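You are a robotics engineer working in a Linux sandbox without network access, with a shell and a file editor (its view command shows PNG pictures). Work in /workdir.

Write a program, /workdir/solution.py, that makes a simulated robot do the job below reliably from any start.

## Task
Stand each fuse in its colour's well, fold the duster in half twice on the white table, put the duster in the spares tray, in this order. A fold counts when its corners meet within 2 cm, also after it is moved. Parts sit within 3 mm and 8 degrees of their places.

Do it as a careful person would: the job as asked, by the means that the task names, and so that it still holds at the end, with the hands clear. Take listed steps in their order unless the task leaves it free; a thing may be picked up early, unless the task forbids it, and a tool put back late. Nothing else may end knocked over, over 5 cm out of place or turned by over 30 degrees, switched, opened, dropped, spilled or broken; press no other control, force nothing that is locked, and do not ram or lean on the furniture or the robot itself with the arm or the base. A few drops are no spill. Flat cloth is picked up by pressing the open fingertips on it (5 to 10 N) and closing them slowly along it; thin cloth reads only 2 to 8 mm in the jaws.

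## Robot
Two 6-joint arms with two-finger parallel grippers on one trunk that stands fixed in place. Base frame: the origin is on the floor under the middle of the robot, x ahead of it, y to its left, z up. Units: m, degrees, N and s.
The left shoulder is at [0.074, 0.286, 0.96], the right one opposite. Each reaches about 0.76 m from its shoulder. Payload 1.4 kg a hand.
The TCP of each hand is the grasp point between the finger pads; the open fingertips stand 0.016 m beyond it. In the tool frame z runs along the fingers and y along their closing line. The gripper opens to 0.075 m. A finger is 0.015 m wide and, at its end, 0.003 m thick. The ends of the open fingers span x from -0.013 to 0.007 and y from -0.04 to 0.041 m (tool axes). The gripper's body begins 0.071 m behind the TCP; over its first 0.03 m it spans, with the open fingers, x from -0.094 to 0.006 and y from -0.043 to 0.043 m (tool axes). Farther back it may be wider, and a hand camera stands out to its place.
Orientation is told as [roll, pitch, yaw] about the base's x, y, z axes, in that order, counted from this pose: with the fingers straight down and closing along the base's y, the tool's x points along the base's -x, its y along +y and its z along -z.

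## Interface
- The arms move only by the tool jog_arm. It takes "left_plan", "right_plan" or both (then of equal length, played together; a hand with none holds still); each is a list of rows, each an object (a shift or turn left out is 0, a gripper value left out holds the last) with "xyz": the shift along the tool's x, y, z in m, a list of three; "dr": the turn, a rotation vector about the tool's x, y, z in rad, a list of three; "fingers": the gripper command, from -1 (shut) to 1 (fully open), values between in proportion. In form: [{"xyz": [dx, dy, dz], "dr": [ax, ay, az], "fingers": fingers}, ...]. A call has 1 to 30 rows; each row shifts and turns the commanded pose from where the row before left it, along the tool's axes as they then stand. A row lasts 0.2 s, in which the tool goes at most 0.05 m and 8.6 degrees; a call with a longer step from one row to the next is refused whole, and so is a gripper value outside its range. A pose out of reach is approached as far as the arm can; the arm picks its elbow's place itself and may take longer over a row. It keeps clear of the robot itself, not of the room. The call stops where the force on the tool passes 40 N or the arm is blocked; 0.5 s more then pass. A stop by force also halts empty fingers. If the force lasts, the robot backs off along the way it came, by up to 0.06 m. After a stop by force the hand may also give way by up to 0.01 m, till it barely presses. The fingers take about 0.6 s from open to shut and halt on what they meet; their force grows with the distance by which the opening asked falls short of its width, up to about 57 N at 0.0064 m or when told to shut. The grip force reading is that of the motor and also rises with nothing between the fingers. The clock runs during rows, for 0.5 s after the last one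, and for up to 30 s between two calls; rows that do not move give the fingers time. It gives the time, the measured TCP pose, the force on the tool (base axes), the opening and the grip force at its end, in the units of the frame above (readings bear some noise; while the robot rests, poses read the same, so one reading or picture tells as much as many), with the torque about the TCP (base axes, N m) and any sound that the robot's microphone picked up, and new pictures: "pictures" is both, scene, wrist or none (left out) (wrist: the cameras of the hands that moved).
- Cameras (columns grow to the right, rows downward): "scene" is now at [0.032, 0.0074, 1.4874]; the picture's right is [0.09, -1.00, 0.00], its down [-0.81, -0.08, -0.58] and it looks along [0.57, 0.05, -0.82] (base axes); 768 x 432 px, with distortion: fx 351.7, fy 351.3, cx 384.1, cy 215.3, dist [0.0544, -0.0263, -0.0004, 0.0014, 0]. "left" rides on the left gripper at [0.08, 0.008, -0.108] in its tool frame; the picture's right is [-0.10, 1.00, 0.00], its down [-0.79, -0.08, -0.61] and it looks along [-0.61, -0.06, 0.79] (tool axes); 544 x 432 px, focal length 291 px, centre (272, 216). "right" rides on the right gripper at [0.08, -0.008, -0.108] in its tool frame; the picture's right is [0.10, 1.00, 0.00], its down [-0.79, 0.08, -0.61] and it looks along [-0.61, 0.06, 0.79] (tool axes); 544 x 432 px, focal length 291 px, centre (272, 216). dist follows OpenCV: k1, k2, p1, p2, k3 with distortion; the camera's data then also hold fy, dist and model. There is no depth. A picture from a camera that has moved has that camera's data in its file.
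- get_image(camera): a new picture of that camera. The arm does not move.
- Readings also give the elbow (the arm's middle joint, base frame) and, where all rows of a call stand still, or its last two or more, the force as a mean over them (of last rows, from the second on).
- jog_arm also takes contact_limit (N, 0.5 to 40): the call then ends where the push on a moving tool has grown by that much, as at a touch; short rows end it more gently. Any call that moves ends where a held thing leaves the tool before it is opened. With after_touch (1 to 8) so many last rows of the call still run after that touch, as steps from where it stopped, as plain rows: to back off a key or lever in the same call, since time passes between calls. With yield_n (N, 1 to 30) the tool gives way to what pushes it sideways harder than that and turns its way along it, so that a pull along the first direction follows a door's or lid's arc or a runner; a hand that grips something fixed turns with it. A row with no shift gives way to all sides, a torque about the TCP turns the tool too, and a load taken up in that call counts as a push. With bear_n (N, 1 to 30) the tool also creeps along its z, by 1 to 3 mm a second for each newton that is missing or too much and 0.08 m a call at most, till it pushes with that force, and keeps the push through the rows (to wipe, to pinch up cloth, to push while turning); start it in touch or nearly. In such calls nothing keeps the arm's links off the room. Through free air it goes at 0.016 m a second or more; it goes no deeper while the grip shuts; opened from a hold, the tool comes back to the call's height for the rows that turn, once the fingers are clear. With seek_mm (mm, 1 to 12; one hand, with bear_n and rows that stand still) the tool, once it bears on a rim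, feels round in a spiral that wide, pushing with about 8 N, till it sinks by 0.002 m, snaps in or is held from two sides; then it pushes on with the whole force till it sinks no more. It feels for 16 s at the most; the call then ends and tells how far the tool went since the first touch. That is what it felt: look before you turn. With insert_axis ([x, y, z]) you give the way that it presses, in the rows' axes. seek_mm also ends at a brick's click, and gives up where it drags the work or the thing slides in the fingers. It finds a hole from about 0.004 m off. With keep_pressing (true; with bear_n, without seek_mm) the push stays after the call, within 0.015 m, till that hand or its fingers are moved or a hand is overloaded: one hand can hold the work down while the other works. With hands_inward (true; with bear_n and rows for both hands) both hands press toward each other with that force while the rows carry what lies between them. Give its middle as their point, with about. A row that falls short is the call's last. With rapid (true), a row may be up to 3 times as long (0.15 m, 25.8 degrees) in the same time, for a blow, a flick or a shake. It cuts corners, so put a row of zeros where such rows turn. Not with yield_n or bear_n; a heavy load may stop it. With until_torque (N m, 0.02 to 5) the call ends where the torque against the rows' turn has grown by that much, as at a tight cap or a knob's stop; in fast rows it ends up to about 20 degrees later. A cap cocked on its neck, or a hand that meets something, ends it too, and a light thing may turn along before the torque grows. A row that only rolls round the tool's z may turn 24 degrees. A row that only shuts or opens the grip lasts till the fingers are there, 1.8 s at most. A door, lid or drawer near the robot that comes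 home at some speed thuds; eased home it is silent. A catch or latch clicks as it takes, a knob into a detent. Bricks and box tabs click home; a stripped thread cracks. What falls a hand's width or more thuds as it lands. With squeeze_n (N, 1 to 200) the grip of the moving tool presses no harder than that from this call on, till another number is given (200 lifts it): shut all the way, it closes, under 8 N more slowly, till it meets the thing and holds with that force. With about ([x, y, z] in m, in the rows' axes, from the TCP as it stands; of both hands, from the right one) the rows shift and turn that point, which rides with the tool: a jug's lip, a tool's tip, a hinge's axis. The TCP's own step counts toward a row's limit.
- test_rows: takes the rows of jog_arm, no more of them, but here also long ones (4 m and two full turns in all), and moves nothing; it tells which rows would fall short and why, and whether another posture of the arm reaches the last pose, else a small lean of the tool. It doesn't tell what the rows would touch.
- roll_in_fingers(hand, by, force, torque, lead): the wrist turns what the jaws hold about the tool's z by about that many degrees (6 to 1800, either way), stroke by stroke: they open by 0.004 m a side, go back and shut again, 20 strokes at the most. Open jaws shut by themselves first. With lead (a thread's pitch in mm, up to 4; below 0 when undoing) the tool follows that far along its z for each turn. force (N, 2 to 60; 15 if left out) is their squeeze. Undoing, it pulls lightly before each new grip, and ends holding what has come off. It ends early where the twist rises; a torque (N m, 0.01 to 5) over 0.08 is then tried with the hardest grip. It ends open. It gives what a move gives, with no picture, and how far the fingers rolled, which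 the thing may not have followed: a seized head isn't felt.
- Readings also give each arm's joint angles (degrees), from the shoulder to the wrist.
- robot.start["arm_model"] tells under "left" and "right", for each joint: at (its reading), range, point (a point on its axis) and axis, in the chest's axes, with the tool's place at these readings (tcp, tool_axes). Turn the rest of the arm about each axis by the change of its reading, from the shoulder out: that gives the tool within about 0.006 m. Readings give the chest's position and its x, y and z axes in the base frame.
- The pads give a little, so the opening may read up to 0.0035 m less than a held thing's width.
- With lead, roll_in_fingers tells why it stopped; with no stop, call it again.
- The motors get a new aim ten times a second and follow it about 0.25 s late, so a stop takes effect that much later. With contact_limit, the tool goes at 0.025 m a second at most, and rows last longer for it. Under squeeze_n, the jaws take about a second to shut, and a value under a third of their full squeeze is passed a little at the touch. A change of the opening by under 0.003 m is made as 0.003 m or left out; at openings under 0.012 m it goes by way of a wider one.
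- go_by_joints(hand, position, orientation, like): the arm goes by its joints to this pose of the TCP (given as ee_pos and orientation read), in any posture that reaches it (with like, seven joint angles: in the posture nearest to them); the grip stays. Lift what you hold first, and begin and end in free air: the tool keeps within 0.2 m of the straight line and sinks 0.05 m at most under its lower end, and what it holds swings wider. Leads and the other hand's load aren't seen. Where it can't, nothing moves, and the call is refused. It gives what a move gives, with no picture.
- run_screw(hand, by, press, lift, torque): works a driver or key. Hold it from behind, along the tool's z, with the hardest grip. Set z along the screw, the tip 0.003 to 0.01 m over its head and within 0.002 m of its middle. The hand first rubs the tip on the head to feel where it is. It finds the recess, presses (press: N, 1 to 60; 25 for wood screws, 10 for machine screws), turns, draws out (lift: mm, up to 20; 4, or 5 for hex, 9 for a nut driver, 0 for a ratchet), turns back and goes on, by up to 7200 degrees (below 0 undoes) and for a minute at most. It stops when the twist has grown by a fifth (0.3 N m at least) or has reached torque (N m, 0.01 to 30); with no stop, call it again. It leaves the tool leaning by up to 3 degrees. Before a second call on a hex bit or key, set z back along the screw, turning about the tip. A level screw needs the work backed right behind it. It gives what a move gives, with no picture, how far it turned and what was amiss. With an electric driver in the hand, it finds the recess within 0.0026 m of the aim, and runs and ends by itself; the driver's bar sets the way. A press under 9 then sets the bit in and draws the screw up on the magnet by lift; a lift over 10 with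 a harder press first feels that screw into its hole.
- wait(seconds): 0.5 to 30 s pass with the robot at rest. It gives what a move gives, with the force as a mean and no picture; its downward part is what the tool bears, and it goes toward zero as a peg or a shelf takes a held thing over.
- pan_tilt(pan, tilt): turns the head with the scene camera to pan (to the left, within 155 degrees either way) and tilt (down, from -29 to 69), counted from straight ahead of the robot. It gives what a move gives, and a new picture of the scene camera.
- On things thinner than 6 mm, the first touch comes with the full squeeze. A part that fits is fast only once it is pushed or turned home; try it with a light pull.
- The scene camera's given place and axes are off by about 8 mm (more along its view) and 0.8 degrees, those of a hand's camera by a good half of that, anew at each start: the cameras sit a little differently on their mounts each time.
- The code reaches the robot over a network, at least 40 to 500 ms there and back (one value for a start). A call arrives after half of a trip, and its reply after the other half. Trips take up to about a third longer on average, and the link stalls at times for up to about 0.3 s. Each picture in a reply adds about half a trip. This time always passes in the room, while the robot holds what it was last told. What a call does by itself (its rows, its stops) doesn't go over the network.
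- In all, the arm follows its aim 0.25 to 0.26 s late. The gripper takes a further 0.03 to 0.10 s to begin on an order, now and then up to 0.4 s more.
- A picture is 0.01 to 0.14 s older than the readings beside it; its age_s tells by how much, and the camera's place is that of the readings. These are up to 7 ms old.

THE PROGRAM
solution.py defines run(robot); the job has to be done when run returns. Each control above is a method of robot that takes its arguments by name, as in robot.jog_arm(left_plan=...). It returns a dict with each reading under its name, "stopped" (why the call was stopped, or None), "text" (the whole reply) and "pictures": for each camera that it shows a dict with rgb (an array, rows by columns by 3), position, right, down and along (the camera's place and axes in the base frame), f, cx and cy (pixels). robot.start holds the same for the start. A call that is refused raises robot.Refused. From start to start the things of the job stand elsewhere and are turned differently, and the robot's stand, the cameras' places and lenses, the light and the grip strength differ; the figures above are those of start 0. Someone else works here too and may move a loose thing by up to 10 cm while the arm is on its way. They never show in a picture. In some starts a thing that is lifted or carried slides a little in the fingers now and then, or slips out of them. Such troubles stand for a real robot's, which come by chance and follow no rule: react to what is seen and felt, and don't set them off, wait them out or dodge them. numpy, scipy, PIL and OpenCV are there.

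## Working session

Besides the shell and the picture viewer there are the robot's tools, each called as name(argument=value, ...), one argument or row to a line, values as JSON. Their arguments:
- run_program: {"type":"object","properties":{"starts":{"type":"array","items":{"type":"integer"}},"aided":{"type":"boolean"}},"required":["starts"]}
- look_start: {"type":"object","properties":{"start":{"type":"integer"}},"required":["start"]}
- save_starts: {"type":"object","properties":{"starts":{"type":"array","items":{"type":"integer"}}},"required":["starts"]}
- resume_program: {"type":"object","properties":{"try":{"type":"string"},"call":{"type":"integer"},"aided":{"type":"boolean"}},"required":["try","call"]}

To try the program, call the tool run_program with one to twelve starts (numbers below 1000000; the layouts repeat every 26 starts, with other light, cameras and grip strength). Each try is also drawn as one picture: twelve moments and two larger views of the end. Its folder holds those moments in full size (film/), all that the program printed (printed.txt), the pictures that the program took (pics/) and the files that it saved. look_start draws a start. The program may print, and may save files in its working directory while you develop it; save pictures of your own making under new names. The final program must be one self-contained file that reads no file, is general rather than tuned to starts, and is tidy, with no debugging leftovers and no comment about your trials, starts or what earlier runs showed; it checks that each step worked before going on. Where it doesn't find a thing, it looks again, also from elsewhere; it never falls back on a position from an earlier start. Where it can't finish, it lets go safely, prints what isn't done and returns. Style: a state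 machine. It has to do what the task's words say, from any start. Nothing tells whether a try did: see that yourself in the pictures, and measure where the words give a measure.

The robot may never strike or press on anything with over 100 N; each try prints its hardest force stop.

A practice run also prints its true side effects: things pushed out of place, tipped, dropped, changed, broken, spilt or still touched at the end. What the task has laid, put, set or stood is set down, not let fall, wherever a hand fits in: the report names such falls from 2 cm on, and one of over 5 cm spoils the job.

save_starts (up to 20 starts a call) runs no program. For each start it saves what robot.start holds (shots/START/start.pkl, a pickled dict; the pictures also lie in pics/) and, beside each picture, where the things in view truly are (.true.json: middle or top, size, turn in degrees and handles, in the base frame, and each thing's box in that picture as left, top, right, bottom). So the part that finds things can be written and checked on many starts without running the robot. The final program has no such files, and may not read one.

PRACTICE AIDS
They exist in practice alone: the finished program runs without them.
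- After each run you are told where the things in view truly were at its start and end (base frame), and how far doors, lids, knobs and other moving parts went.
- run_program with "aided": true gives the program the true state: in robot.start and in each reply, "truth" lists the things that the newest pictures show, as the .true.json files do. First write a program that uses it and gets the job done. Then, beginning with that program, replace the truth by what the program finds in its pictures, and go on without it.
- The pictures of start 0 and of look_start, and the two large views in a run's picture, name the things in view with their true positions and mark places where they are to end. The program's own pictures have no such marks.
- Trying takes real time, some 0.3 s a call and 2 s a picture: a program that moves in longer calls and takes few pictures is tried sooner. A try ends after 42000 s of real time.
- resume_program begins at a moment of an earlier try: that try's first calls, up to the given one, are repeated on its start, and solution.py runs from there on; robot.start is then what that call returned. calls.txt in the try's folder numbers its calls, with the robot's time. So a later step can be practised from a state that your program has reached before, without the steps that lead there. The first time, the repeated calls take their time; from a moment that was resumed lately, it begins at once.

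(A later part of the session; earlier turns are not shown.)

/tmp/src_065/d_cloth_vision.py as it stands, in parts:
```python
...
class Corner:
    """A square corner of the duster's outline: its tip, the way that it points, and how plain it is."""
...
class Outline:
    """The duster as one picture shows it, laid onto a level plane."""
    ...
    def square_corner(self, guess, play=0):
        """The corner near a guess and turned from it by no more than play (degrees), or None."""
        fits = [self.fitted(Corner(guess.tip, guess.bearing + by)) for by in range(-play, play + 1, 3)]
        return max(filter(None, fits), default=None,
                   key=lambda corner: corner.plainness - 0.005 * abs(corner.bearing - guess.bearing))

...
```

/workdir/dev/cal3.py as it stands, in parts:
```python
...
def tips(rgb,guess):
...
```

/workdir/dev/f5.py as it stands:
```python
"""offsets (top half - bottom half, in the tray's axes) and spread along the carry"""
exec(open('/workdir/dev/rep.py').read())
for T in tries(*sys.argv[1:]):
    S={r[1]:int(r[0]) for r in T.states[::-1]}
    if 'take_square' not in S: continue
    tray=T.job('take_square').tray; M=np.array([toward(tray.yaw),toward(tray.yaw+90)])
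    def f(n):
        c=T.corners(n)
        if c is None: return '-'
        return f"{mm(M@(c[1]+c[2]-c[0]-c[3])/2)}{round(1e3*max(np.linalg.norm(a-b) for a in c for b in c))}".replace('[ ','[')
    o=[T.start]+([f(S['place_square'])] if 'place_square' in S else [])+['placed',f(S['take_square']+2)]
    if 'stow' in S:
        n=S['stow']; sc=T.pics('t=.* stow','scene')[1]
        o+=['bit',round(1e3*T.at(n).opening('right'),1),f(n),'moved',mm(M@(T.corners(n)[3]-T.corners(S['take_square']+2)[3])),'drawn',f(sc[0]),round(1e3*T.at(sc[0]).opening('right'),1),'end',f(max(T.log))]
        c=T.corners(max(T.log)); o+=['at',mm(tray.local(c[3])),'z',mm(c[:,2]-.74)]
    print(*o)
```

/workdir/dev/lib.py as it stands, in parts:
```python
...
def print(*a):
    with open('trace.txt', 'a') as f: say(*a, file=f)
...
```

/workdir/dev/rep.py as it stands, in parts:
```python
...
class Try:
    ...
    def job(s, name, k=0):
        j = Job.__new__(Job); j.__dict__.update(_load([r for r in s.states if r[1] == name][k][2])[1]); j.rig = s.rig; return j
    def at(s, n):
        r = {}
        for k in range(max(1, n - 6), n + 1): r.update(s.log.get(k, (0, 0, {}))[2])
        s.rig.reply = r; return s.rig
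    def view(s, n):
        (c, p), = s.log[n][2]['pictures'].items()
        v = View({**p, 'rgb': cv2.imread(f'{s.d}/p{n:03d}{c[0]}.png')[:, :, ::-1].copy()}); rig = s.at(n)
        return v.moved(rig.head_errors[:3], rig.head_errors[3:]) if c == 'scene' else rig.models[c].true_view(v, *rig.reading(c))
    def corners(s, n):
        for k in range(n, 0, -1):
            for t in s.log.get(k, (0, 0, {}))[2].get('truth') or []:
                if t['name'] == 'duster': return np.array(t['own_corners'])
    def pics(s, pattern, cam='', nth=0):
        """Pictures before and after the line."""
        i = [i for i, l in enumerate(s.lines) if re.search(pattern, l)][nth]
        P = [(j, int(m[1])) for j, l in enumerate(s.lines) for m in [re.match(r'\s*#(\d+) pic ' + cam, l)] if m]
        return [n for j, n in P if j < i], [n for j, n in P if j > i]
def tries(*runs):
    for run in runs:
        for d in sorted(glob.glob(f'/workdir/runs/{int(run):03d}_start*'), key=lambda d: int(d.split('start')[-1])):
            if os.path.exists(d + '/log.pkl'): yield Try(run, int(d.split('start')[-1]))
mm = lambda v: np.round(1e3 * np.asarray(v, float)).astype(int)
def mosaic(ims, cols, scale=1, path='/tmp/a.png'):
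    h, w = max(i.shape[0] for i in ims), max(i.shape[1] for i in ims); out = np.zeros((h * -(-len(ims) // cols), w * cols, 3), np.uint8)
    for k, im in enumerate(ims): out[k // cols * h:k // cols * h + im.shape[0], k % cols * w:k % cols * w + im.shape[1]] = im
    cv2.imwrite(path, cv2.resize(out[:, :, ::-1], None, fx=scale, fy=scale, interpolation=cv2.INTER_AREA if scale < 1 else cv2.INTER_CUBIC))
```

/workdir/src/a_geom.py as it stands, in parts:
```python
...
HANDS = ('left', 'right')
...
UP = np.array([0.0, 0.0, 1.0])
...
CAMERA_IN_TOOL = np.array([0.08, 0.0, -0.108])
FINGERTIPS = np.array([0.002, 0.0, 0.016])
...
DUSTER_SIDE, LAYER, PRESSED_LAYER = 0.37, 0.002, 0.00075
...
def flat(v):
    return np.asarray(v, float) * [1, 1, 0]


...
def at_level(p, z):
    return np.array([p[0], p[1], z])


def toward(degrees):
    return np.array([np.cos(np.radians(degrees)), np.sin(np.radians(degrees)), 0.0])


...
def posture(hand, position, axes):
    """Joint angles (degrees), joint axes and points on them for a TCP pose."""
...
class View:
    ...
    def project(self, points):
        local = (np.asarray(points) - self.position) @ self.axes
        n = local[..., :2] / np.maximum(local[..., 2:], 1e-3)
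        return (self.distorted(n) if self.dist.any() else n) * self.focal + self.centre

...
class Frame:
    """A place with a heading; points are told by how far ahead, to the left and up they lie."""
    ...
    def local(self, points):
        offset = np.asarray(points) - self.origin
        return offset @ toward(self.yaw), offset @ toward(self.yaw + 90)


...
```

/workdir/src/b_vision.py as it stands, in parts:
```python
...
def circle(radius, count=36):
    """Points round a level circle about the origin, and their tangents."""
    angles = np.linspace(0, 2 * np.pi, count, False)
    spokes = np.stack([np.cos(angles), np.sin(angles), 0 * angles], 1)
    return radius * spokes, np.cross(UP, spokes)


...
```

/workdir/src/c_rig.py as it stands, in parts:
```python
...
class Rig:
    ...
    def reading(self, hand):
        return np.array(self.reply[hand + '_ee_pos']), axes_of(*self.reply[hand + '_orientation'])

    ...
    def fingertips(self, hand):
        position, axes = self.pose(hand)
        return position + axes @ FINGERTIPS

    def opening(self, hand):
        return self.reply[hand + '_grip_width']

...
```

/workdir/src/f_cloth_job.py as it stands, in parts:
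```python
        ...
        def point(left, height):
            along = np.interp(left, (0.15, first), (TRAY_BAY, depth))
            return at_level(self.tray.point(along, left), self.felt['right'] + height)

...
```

```bash
cd /workdir && for s in 550 555 557 554; do echo "== $s"; sed -n '/t=.* pinch_heap/,$p' runs/066_start$s/trace.txt | grep "t=\|closed\|taut\|crease \|survey \[\|None\| ! " | sed 's/out of reach, approached as far as the arm can//; s/the arm would meet/MEET/; s/ t=[0-9]*//; s/survey \[[^]]*\]//' | cut -c1-70 | tr -s ' ' | tr '\n' ';'; echo; done
```

```text
== 550
#31 pinch_heap; closed {left: (2.6, 0, [-7 -6 -0]), right: (2.6, 22, [-6 1 -0])};#39 lift_heap;#41 spread;#45 survey_duster; 4.733 size 0.3442 0.3712 0.9849;#48 pinch_edge; closed {left: (1.9, 0, [-11 7 -0]), right: (1.9, 0, [-6 -9 -0])};#56 lift_edge;#58 lay_half;taut 342 (1.6, 1.9);#62 fold_back;#69 check_crease; crease left 0.193; crease right 0.1911; crease scene 0.1928;#74 survey_duster; -1.828 size 0.1936 0.386 1.006;#77 place_strip;#88 raise_end; closed {left: (4.8, 12, [-1 -11 0])};#98 take_corners; closed {right: (0, 0)} rel tips [[-26 -2 2] [-30 -7 -16]];#114 drop_step;#117 survey_duster; 11.54 size 0.1914 0.3803 1.009;#120 place_strip;#131 raise_end; closed {left: (6.4, 10, [0 -13 -1])};#142 take_corners; closed {right: (1.9, 0)} rel tips [[42 115 8] [-32 -8 -11]];#158 drop_step;#161 survey_duster; 12.94 size 0.1915 0.3778 1.007;#164 place_strip;
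== 555
#31 pinch_heap; #40 ! stopped in row 4 (right hand): the held thing left the tool; t; closed {left: (2.5, 0, [-6 -1 2]), right: (2.9, 16, [-5 1 4])};#42 lift_heap;#44 spread;#48 survey_duster; 4.16 size 0.3701 0.3622 0.9674;#51 pinch_edge; closed {left: (1.8, 0, [-12 4 -0]), right: (1.4, 0, [-4 -11 0])};#58 lift_edge;#60 lay_half;taut 339 (1.8, 1.4);#64 fold_back;#72 check_crease; crease left 0.1819; crease right 0.1969; crease scene 0.1861;#75 lay_half;taut 338 (1.8, 1.4);#79 fold_back;#87 check_crease; crease left 0.1898; crease right 0.191; crease scene 0.1801;#90 spread;#94 survey_duster; 2.68 size 0.2969 0.374 1.013;#97 pinch_edge; closed {left: (2.5, 0, [-12 5 -0]), right: (2.5, 0, [-6 -4 -0])};#105 lift_edge;#107 lay_half;taut 337 (2.2, 2.5);#111 spread;#115 survey_duster; -9.77 size 0.2764 0.3705 1.013;#118 pinch_heap; closed {left: (4.3, 0, [8 6 -0]), right: (2.9, 40, [2 14 -0])};#127 lift_heap;#129 spread;#133 survey_duster; 8.357 size 0.2346 0.286 1.148;#136 pinch_heap; #137 ! right hand : row 28 (row 28: MEET the other arm; short by 0.0; #140 ! left hand : row 1 (row 1: MEET the other arm; short by 0.012 ; #141 ! left hand : row 1 (row 1: MEET the other arm; short by 0.009 ;#141 drop_step; #142 ! stops so far: 1; #143 ! right hand : row 1 (row 1: MEET the other arm; short by 0.013;#143 survey_duster; #144 ! stops so far: 1; #145 ! stops so far: 1; 8.31 size 0.2322 0.2861 1.159;#146 pinch_heap;
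== 557
#31 pinch_heap; closed {left: (2.7, 0, [-5 -2 0]), right: (2.3, 22, [-11 1 -2])};#39 lift_heap;#41 spread;#45 survey_duster; 6.973 size 0.3261 0.3651 0.9871;#48 pinch_edge; closed {left: (1.9, 0, [-11 5 -0]), right: (1.9, 0, [-2 -5 0])};#56 lift_edge;#58 lay_half;taut 332 (1.7, 1.9);#62 fold_back;#70 check_crease; crease left 0.1895; crease right 0.1925; crease scene 0.1795;#73 lay_half;taut 332 (1.7, 1.9);#77 spread;#81 survey_duster; 7.722 size 0.3114 0.3713 0.9725;#84 pinch_edge; closed {left: (2.3, 0, [-10 5 -1]), right: (1.9, 0, [-4 -7 0])};#92 lift_edge;#94 lay_half;taut 346 (2.3, 1.9);#98 spread;#102 survey_duster; -8.531 size 0.2996 0.3707 0.9987;#105 pinch_edge; closed {left: (1.9, 0, [-13 5 -0]), right: (1.9, 0, [-4 -1 1])};#113 lift_edge;#115 lay_half;taut 336 (1.9, 1.7);#119 fold_back;#127 check_crease; crease left 0.1453; crease right 0.155; crease scene 0.1454;#132 survey_duster; -7.431 size 0.1541 0.3763 1.022;#135 place_strip;#146 raise_end; corner right None;#150 drop_step;#152 survey_duster; 17.64 size 0.1648 0.3685 1.005;#155 place_strip;#166 raise_end; corner right None;#170 drop_step;#172 survey_duster; 19.13 size 0.164 0.3717 1.01;#175 place_strip;
== 554
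#32 pinch_heap; closed {left: (2.5, 0, [-6 -1 -1]), right: (2.3, 38, [-8 2 -1])};#40 lift_heap;#42 spread;#46 survey_duster; 6.054 size 0.374 0.3673 1;#50 pinch_edge; closed {left: (1.7, 0, [-10 4 -0]), right: (1.7, 0, [-3 -7 -0])};#58 lift_edge;#60 lay_half;taut 339 (1.7, 1.7);#64 fold_back;#72 check_crease; crease left 0.1867; crease right 0.1826; crease scene 0.1874;#77 survey_duster; 8.858 size 0.1952 0.3798 0.9993;#80 place_strip;#90 raise_end; closed {left: (3.8, 10, [-2 -12 0])};#101 take_corners; closed {right: (2.5, 0)} rel tips [[-28 -24 17] [-31 -11 -2]];#116 fold_over; #134 ! right hand : row 10 (row 10: MEET the other arm; short by 0.0;#137 survey_duster; 18.44 size 0.2025 0.194 0.9914;#140 place_square;#145 take_square; closed {right: (3, 0)} rel tips [[-97 144 -17] [-91 130 -10]];#161 take_square; closed {right: (3, 0)} rel tips [[-96 143 -16] [-91 129 -9]];#177 take_square; closed {right: (3.2, 0)} rel tips [[-94 144 -17] [-89 130 -10]];#193 drop_step;
```

```bash
cd /workdir && cat > /tmp/v.py <<'EOF'
exec(open('/workdir/dev/rep.py').read())
M=np.array([toward(10),toward(100),UP])
for s,n in ((552,135),(560,150),(564,131),(547,136),(547,139)):
    T=Try(66,s); rig=T.at(n); o=rig.fingertips('right')
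    for h in HANDS:
        p,a=rig.reading(h); q,_,pts=posture(h,p,a)
        print(s,h,'tip',mm(M@(p+a@FINGERTIPS-o)),'cam',mm(M@(p+a@CAMERA_IN_TOOL-o)),'wrist',mm(M@(pts[4]-o)),'knuckle',mm(M@(pts[3]-o)),'elbow',mm(M@(pts[2]-o)),q.round())
T=Try(66,560); print(T.log[149][2]['text'][:600])
ims=[]
for s,n in ((555,51),(555,97),(555,118),(557,48),(557,84),(557,105),(550,48),(554,50)):
    T=Try(66,s); ims.append(T.view(n).rgb[90:300,130:420]); print(s,n,mm(T.corners(n)).tolist())
mosaic(ims,4,1.3)
EOF
python /tmp/v.py
```

```text
552 left tip [ 86 -58 -19] cam [68 26 99] wrist [ 73 -94 166] knuckle [ 67 -89 239] elbow [-129   68  267] [-29.  74.  36.  64.   1.  46.]
552 right tip [ 3 -4 -3] cam [-104  -70   73] wrist [-133   58  113] knuckle [-157   26  175] elbow [-289 -145  305] [ 63.  65.  70.  12. -42. -42.]
560 left tip [ 99 -74  20] cam [ 78  16 133] wrist [  73 -101  205] knuckle [ 62 -92 277] elbow [-133   66  290] [-29.  71.  35.  63.   1.  49.]
560 right tip [10 -2 12] cam [-105  -62   79] wrist [-126   66  124] knuckle [-150   34  185] elbow [-286 -144  302] [ 63.  68.  63.  16. -45. -37.]
564 left tip [ 90 -75  -1] cam [ 68  12 116] wrist [  51 -107  181] knuckle [ 40 -98 253] elbow [-153   62  285] [-30.  71.  40.  57.   4.  53.]
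564 right tip [ 11 -13   6] cam [-107  -67   75] wrist [-119   62  121] knuckle [-143   33  184] elbow [-292 -147  280] [ 60.  73.  53.  23. -45. -34.]
547 left tip [ 82 -40 -22] cam [ 75  40 100] wrist [ 78 -83 161] knuckle [ 76 -82 234] elbow [-119   70  286] [-28.  70.  45.  63.   1.  50.]
547 right tip [ 3 -5 -1] cam [-108  -68   70] wrist [-134   60  112] knuckle [-156   29  174] elbow [-283 -146  305] [ 64.  65.  69.  13. -45. -38.]
547 left tip [104 -77 -33] cam [96  3 90] wrist [  99 -120  150] knuckle [  97 -119  224] elbow [-98  33 275] [-28.  70.  45.  63.   1.  50.]
547 right tip [ 4 -4 -2] cam [-83 -95  73] wrist [-143   21  114] knuckle [-168  -18  170] elbow [-279 -188  320] [ 67.  59.  81.   0. -36. -52.]
clock: 295.3
left_ee_pos: [0.5471, 0.0703, 0.791]
left_orientation: [8.5, -6.2, -78.6]
left_wrist_force: [-0.7, 0.6, 0.0]
left_ft_torque: [0.03, -0.02, 0.01]
left_grip_width: 0.0
left_gripper_force: 44.6
left_joint angles: [29.1, 71.2, 0.0, 35.6, 62.7, 90.8, -49.2]
left_elbow: [0.2959, 0.169, 1.0451]
left hand out of reach, approached as far as the arm can: row 7 (row 7: the arm would meet the other arm; short by 0.007 m and 1.0 degrees)
right_ee_pos: [0.4365, 0.1287, 0.7769]
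right_orientation: [-53.6, -4.4, 87.9]
right_wrist_force: [-1.1, -2.4, 0.7]
right_ft_torque: [0.1, -0.04, -0.02]
right_
555 51 [[293, 372, 742], [384, 25, 742], [703, 35, 743], [661, 395, 744]]
555 97 [[587, 391, 751], [612, 23, 751], [346, 4, 741], [328, 356, 741]]
555 118 [[447, 421, 741], [331, 80, 742], [612, 27, 741], [606, 369, 742]]
557 48 [[306, 378, 742], [381, 17, 742], [653, 40, 741], [672, 400, 741]]
557 84 [[551, 385, 745], [608, 29, 754], [345, -24, 741], [357, 339, 741]]
557 105 [[386, 435, 743], [323, 73, 745], [607, 35, 779], [589, 384, 744]]
550 48 [[290, 366, 742], [372, 7, 742], [644, 29, 745], [650, 381, 741]]
554 50 [[275, 396, 743], [338, 32, 742], [696, 71, 741], [645, 423, 746]]
```

View /tmp/a.png

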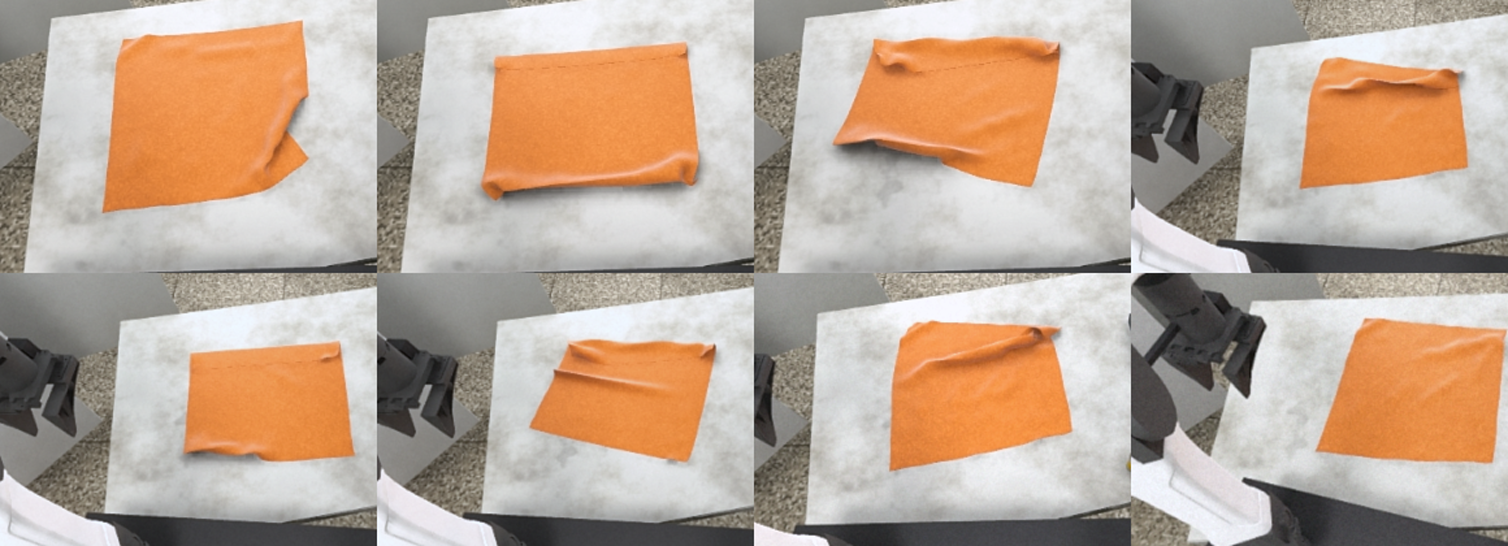

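```bash
cd /workdir && cat > /tmp/v.py <<'EOF'
exec(open('/workdir/dev/rep.py').read())
ims=[]
for s in (547,554,560,565):
    T=Try(66,s)
    for n in (T.pics('   near','right')[0][-1],T.pics('   landed','right')[0][-1],T.pics('   landed','left')[0][-1],T.pics('   alone','left')[0][-1]):
        v=T.view(n); im=v.rgb.copy()
        for k,p in enumerate(v.project(T.corners(n))): cv2.circle(im,tuple(np.clip(p,-999,999).astype(int).tolist()),3,[(255,0,0),(0,255,0),(0,0,255),(255,0,255)][k],1)
        ims.append(im[::-1,::-1])
mosaic(ims,4,0.72)
EOF
python /tmp/v.py
```

```text
(no output)
```

View /tmp/a.png

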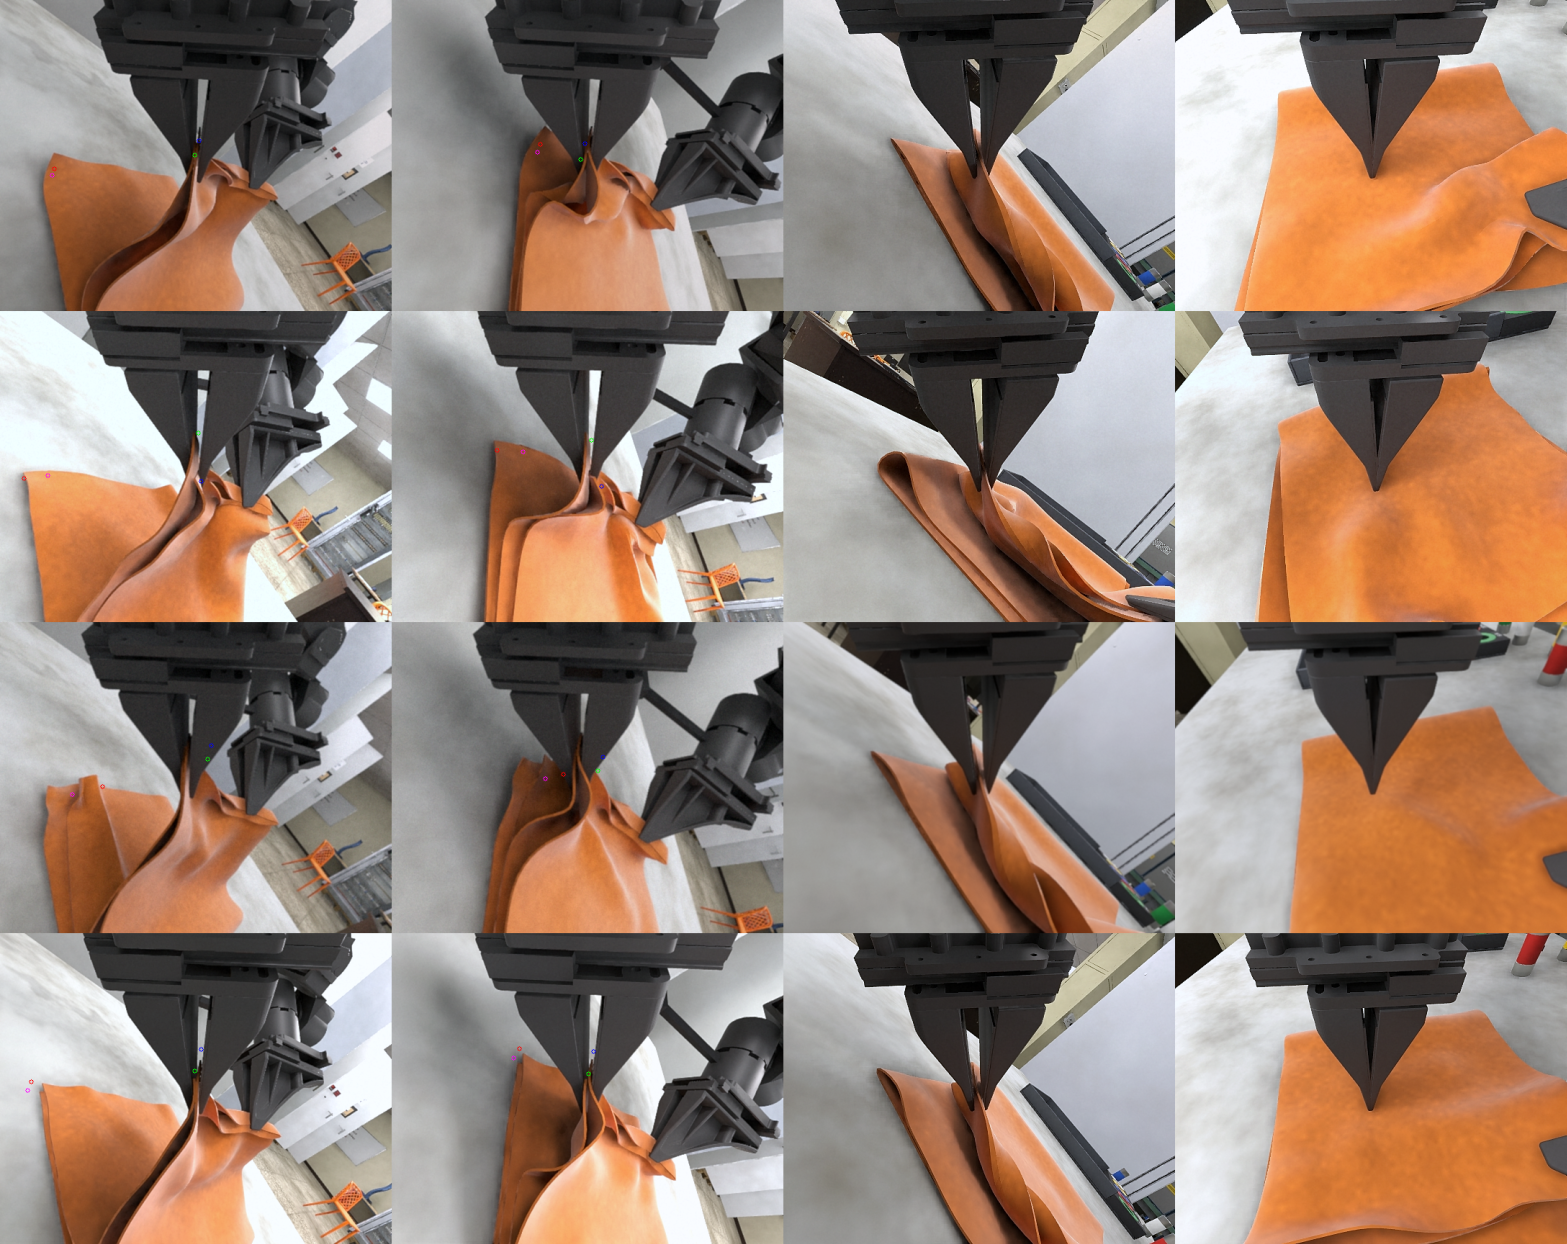

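```bash
cd /workdir && cat > dev/f7.py <<'EOF'
exec(open('/workdir/dev/rep.py').read())
for T in tries(*sys.argv[1:]):
    if '   landed' not in T.trace: continue
    m=re.search(r'stack \[(\S+) (\S+) (\S+)\] (\S+)',T.trace); yaw=float(m[4]); end=Frame([float(m[i]) for i in (1,2,3)],yaw)
    j=T.job('fold_over'); M=np.array([toward(yaw),toward(yaw+90),UP])
    nl=T.pics('   landed','right')[0][-1]; tips=T.at(nl).fingertips('right'); out=[]
    for n in (T.pics('   near','right')[0][-1],nl):
        v=T.view(n); p=at_level(end.point(0.02,-0.02),j.felt['right']+2*LAYER); o=Outline(v,p,.12,.001)
        c=o.square_corner(Corner(at_level(end.origin,p[2]),yaw+135),6)
        e=o.edge[np.linalg.norm(flat(o.edge-end.origin),axis=1)<.05]
        f=e[np.argmax(e@toward(yaw+150))] if len(e) else p
        out+=[c and mm(M@(tips-c.tip))[:2].tolist(),mm(M@(tips-f))[:2].tolist()]
    e=T.corners(T.pics('landed','scene')[1][0]); c=T.corners(nl)
    print(T.start,'scene',mm(end.local(tips)),*out,'true',mm(M@(tips-c[3]))[:2],'0-3',mm(M@(c[0]-c[3])),'z',mm(tips[2]-j.felt['right']),'fin',mm(M@((e[1]+e[2])/2-e[3]))[:2])
EOF
python dev/f7.py 63 64 65 66
```

```text
391 scene [ 30 -33] [33, -41] [26, -44] [35, -40] [26, -42] true [ 34 -24] 0-3 [-3  3  5] z 22 fin [ 0 -1]
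394 scene [ 34 -33] [39, -26] [32, -23] None [39, -15] true [ 34 -14] 0-3 [10 -4 14] z 23 fin [-10  12]
396 scene [ 34 -34] [34, -41] [32, -33] [48, -37] [44, -33] true [ 24 -27] 0-3 [-19  -9   6] z 23 fin [  7 -11]
399 scene [ 30 -33] [32, -42] [28, -41] [32, -41] [31, -35] true [ 21 -34] 0-3 [-6 -3  8] z 23 fin [-13  -4]
402 scene [ 33 -33] [33, -41] [32, -42] [33, -41] [30, -41] true [ 18 -18] 0-3 [-3  2  4] z 22 fin [-2  7]
408 scene [ 28 -33] [33, -41] [35, -30] [38, -39] [41, -27] true [ 30 -18] 0-3 [6 4 5] z 22 fin [ 2 10]
419 scene [ 36 -31] [41, -34] [39, -34] [43, -33] [41, -32] true [ 41 -19] 0-3 [-2  6  6] z 22 fin [0 4]
421 scene [ 33 -34] [34, -38] [32, -38] [34, -40] [30, -40] true [ 19 -29] 0-3 [-9 -1  9] z 22 fin [-13  10]
424 scene [ 36 -33] [35, -40] [35, -32] [35, -40] [36, -32] true [ 34 -21] 0-3 [1 5 0] z 26 fin [-3  7]
427 scene [ 34 -33] [34, -35] [32, -33] [31, -33] [25, -36] true [ 30 -18] 0-3 [-5  5 11] z 19 fin [-8 -2]
430 scene [ 27 -34] [29, -37] [27, -26] [31, -36] [33, -19] true [14 -9] 0-3 [4 6 1] z 20 fin [-4  3]
435 scene [ 31 -35] [37, -31] [36, -28] [39, -32] [39, -28] true [ 48 -27] 0-3 [-2  3  2] z 21 fin [ 3 -2]
442 scene [ 34 -35] [37, -32] [35, -29] [36, -33] [35, -30] true [ 22 -17] 0-3 [-4  5  6] z 21 fin [-1 15]
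444 scene [ 34 -33] [39, -31] [37, -29] [42, -29] [40, -26] true [ 23 -18] 0-3 [-1  4  9] z 24 fin [-2  2]
449 scene [ 42 -32] [42, -26] [43, -20] [43, -27] [45, -21] true [ 20 -21] 0-3 [-11  -3   1] z 24 fin [-16  19]
451 scene [ 35 -33] [37, -41] [35, -37] [38, -40] [40, -30] true [ 23 -29] 0-3 [-1  1  5] z 20 fin [-7 22]
452 scene [ 31 -34] [34, -39] [33, -34] [35, -39] [35, -33] true [ 22 -34] 0-3 [-7 -2  3] z 23 fin [-11 -29]
455 scene [ 31 -31] [38, -28] [38, -20] [38, -30] [38, -21] true [ 32 -20] 0-3 [3 2 5] z 24 fin [-1  3]
458 scene [ 40 -32] [44, -22] [43, -18] [41, -32] [44, -19] true [ 30 -26] 0-3 [15 10  3] z 23 fin [-2  8]
459 scene [ 29 -33] [37, -39] [32, -39] [39, -37] [33, -37] true [ 27 -22] 0-3 [ 0  3 10] z 23 fin [-3  2]
462 scene [ 37 -33] [43, -35] [41, -33] [46, -35] [43, -33] true [ 30 -32] 0-3 [-9  2  4] z 24 fin [-30 -41]
464 scene [ 33 -34] [34, -32] [36, -26] [35, -32] [38, -27] true [ 22 -26] 0-3 [-4  2  1] z 22 fin [-8 -5]
477 scene [ 25 -31] [33, -35] [29, -37] [33, -34] [30, -34] true [ 17 -13] 0-3 [-8  8  7] z 22 fin [-7 30]
491 scene [ 38 -98] [44, -91] [42, -90] [44, -92] [42, -90] true [  43 -101] 0-3 [66 -5  2] z 103 fin [ -3 -35]
492 scene [ 27 -29] [40, -25] [41, -14] [44, -24] [44, -13] true [ 26 -16] 0-3 [2 5 5] z 25 fin [-3  9]
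493 scene [ 34 -29] [39, -32] [36, -30] [40, -34] [38, -33] true [ 28 -28] 0-3 [0 5 6] z 24 fin [-10  22]
523 scene [ 32 -27] [38, -42] [37, -36] [41, -40] [40, -33] true [ 20 -28] 0-3 [-17  -2   1] z 21 fin [-12 -11]
547 scene [ 26 -33] [32, -42] [27, -40] [33, -40] [29, -34] true [ 33 -13] 0-3 [-1  3  4] z 20 fin [-2 19]
549 scene [ 29 -34] [29, -46] [25, -48] [33, -39] [26, -43] true [ 36 -26] 0-3 [-6  3  9] z 21 fin [ 8 -2]
551 scene [ 26 -34] [34, -37] [36, -25] [38, -35] [39, -24] true [ 27 -22] 0-3 [5 6 4] z 21 fin [-4 -3]
552 scene [ 35 -34] [39, -34] [39, -28] [40, -35] [40, -30] true [ 39 -24] 0-3 [-1  4  2] z 23 fin [2 2]
554 scene [ 41 -35] [45, -34] [47, -27] [55, -25] [56, -16] true [ 34 -24] 0-3 [-19  -9   0] z 28 fin [-24  -5]
558 scene [ 41 -33] [39, -38] [41, -30] [41, -40] [44, -32] true [ 12 -23] 0-3 [-12  -3   2] z 27 fin [-15   3]
560 scene [ 35 -34] [41, -22] [38, -18] [45, -23] [38, -23] true [26 -7] 0-3 [14  8  4] z 21 fin [-2 16]
564 scene [ 25 -32] [33, -39] [29, -37] [35, -38] [30, -36] true [ 16 -13] 0-3 [-6  0 12] z 21 fin [-9  3]
565 scene [ 27 -32] [38, -39] [35, -37] [42, -36] [40, -34] true [ 49 -25] 0-3 [2 7 3] z 23 fin [  1 -10]
```

```bash
cd /workdir && python dev/f5.py 63 64 | sed 's/placed [^b]*//; s/moved[^e]*//' | cut -c1-100; python dev/f6.py 63 64 | cut -c1-120
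```

```text
391 [1 -2]5 bit 5.4 [0 0]7 end [1 1]9 at [80 93] z [ 8  9 16  7]
394 [-8  9]17 bit 3.5 [-4 10]12 end [-3  4]7 at [76 90] z [11 13 14 11]
396 [17  2]31 bit 4.8 [17 15]39 end [9 14]38 at [64 66] z [5 6 9 5]
399 [-10  -3]17 bit 2.8 [-12   1]18 end [-20  -5]35 at [ 92 107] z [6 5 7 5]
402 [-1  7]10 bit 8.5 [-1  6]10 end [-13 -16]27 at [105  99] z [10  8 11  9]
408 [0 8]13 bit 4.3 [1 9]13 end [-2  4]11 at [72 79] z [ 6  7 15  5]
419 [2 0]9 bit 13.1 [1 4]12 end [1 18]21 at [61 60] z [7 5 6 5]
421 [-9 11]18 bit 3.7 [-8 13]19 end [-7  9]14 at [82 82] z [ 6  6 12  5]
424 [-3  4]9 bit 6.0 [-3  5]10 end [-5  1]9 at [79 82] z [ 6  8 13  5]
427 [-7 -3]9 bit 3.6 [-8 -1]10 end [-5  6]9 at [107  97] z [7 7 9 5]
430 [-6  0]9 bit 5.7 [-7  2]9 end [-8  2]10 at [87 70] z [ 9  9 11  8]
435 [5 -2]9 bit 4.2 [3 -1]8 end [3 2]10 at [65 95] z [ 7  7 15  5]
442 [1 13]16 bit 4.9 [1 13]17 end [5 10]13 at [101  85] z [7 6 9 5]
444 [-1  0]28 bit 6.3 [-1  2]27 end [-1  2]14 at [112  99] z [ 7  8 19  5]
449 [-10  22]28 bit 6.6 [-8 24]28 end [-4 26]31 at [98 69] z [ 5  5 14  5]
451 [-8 21]24 bit 3.4 [-4 23]24 end [0 28]29 at [82 61] z [6 5 6 5]
452 [-10 -26]32 bit 6.6 [-19 -20]32 end [-17  -9]21 at [ 99 102] z [8 5 6 5]
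455 [-2  2]6 bit 4.3 [-3  3]7 end [-2  2]6 at [103  99] z [ 7  8 11  5]
458 [-6  4]15 bit 6.6 [-7  4]14 end [-4  4]14 at [93 85] z [ 6  7 17  5]
459 [-1  0]6 bit 3.9 [-4  6]13 end [-2  8]10 at [93 87] z [ 7  8 10  5]
462 [-27 -40]51 bit 6.4 [-32 -34]49 end [-32 -12]38 at [102 106] z [7 5 6 5]
464 [-6 -5]10 bit 6.3 [-7 -3]10 end [-5  0]9 at [106  96] z [ 6  8 11  5]
391 shift (14 -6) seen None jaw 2.4 inset (40 10) tip (33 -28) slid (-17 11) fin (0 -2) spread 5 z (6) yaw 21 size (189 
394 shift (17 -9) seen None jaw 2.5 inset (40 12) tip (28 -13) slid (-3 -7) fin (-5 11) spread 17 z (17) yaw 30 size (19
396 shift (46 -6) seen None jaw 2.4 inset (9 8) tip (37 -17) slid (-6 -2) fin (16 -6) spread 31 z (13) yaw 34 size (192 
399 shift (23 -8) seen None jaw 2.4 inset (25 18) tip (25 -32) slid (-9 8) fin (-10 2) spread 17 z (8) yaw 32 size (198 
402 shift (16 -6) seen None jaw 2.5 inset (24 3) tip (17 -21) slid (-10 5) fin (0 7) spread 10 z (8) yaw 19 size (189 18
408 shift (15 -8) seen None jaw 2.5 inset (29 5) tip (26 -21) slid (-1 -1) fin (0 8) spread 13 z (11) yaw 11 size (188 1
419 shift (15 -7) seen None jaw 2.5 inset (36 9) tip (39 -25) slid (-7 -1) fin (2 0) spread 9 z (5) yaw 16 size (193 184
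421 shift (16 -5) seen None jaw 2.7 inset (26 9) tip (22 -30) slid (-2 1) fin (-8 12) spread 18 z (8) yaw 12 size (194 1
424 shift (16 -5) seen None jaw 2.7 inset (37 8) tip (32 -25) slid (-5 5) fin (-3 5) spread 9 z (6) yaw 17 size (189 186
427 shift (17 -6) seen None jaw 2.6 inset (37 20) tip (30 -23) slid (-9 37) fin (-7 -1) spread 9 z (4) yaw 22 size (191 
430 shift (18 -7) seen None jaw 2.5 inset (29 0) tip (11 -13) slid (-11 15) fin (-6 1) spread 9 z (6) yaw 17 size (192 1
435 shift (18 -6) seen None jaw 2.5 inset (46 12) tip (48 -30) slid (-11 -5) fin (4 -4) spread 9 z (6) yaw 26 size (195 
442 shift (19 -9) seen 17 jaw 2.6 inset (33 11) tip (23 -21) slid (-4 0) fin (1 13) spread 16 z (5) yaw 13 size (190 192
444 shift (20 -8) seen 19 jaw 3.0 inset (37 -11) tip (23 -21) slid (-8 0) fin (-1 0) spread 28 z (27) yaw 28 size (188 1
449 shift (21 -9) seen 19 jaw 2.6 inset (33 16) tip (25 -20) slid (-17 21) fin (-7 23) spread 28 z (11) yaw 22 size (203
451 shift (23 -7) seen 20 jaw 2.5 inset (27 12) tip (22 -31) slid (-14 -5) fin (-2 22) spread 24 z (2) yaw 25 size (189 
452 shift (24 -8) seen 21 jaw 2.6 inset (37 7) tip (23 -35) slid (-10 4) fin (-16 -23) spread 32 z (7) yaw 29 size (192 
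455 shift (14 -8) seen 15 jaw 2.6 inset (38 6) tip (30 -23) slid (-9 -3) fin (-2 2) spread 6 z (5) yaw 21 size (187 187)
458 shift (18 -7) seen 18 jaw 2.4 inset (34 15) tip (22 -31) slid (-2 8) fin (-6 4) spread 15 z (12) yaw 14 size (189 18
459 shift (19 -4) seen 18 jaw 2.5 inset (29 9) tip (26 -25) slid (-8 -8) fin (-1 0) spread 6 z (5) yaw 29 size (187 180)
462 shift (35 -13) seen 30 jaw 2.3 inset (42 -2) tip (30 -37) slid (-8 36) fin (-31 -38) spread 51 z (5) yaw 16 size (20
464 shift (16 -5) seen 17 jaw 2.4 inset (33 14) tip (23 -29) slid (-5 1) fin (-6 -4) spread 10 z (5) yaw 25 size (190 18
```

```bash
cd /workdir && cat > /tmp/v.py <<'EOF'
exec(open('/workdir/dev/rep.py').read())
ims=[]
M=np.array([toward(15),toward(105),UP])
for r,s in ((66,554),(66,550),(66,552),(64,462)):
    T=Try(r,s)
    a=T.pics('t=.* raise_end','left')[1][0]; b=T.pics('t=.* raise_end','right')[1][0]; c=T.pics('t=.* take_corners','right')[1][:2]
    for n in (a,b,*c):
        v=T.view(n); ims.append(v.rgb[::-1,::-1].copy())
    c0=T.corners(b); print(s, '1-2',mm(M@(c0[1]-c0[2])),'0-3',mm(M@(c0[0]-c0[3])))
    last=None
    for n in range(b+1,c[1]+1):
        d=mm((T.corners(n)-c0)@M.T); rig=T.at(n)
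        if last is None or np.abs(d-last).max()>2: print('  ',n,d.tolist(),'L',mm(M@(rig.fingertips('left')-c0[2])),round(1e3*rig.opening('left')),'R',mm(M@(rig.fingertips('right')-c0[2])),round(1e3*rig.opening('right'))); last=d
mosaic(ims,4,0.72)
EOF
python /tmp/v.py
```

```text
554 1-2 [ 7 -1 11] 0-3 [-20  -5   0]
   95 [[0, 0, 0], [0, 0, 0], [0, 0, 0], [0, 0, 0]] L [156  15  13] 52 R [ -9 -24  79] 0
   100 [[5, -20, 0], [28, -20, 1], [37, -21, 0], [5, -18, 0]] L [153  31  -2] 4 R [ -9 -24  79] 0
   101 [[5, -20, 0], [47, -15, -4], [59, -13, 0], [5, -18, 0]] L [153  44  27] 3 R [ -9 -24  79] 0
550 1-2 [10  0 10] 0-3 [-18   0   9]
   93 [[0, 0, 0], [0, 0, 0], [0, 0, 0], [0, 0, 0]] L [155  13  11] 52 R [  0 -26  78] 0
   97 [[11, -21, 7], [16, -19, -2], [15, -17, 0], [8, -14, 0]] L [156  29   0] 5 R [  0 -26  78] 0
   98 [[11, -21, 7], [34, -12, -5], [35, -12, 0], [8, -14, 0]] L [155  42  32] 4 R [  0 -26  78] 0
552 1-2 [-1  8  9] 0-3 [-1  4  2]
   98 [[0, 0, 0], [0, 0, 0], [0, 0, 0], [0, 0, 0]] L [147  28  10] 52 R [ -5 -14  78] 0
   103 [[1, -7, 0], [9, -10, -2], [7, -9, 0], [1, -7, 0]] L [148  39  -1] 5 R [ -5 -14  78] 0
   104 [[1, -7, 0], [25, -8, 0], [23, -8, 0], [1, -7, 0]] L [149  54  26] 4 R [ -5 -14  78] 0
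462 1-2 [6 5 4] 0-3 [-8  2  4]
   191 [[0, 0, 0], [0, 0, 0], [0, 0, 0], [0, 0, 0]] L [150  10   5] 52 R [-11 -23  63] 0
   195 [[3, -10, 0], [12, -14, -3], [14, -12, -2], [3, -9, 0]] L [146  26 -14] 7 R [-11 -23  63] 0
   197 [[2, -11, 0], [33, -12, -3], [35, -13, -5], [3, -10, 0]] L [149  41   2] 5 R [-11 -23  63] 0
```

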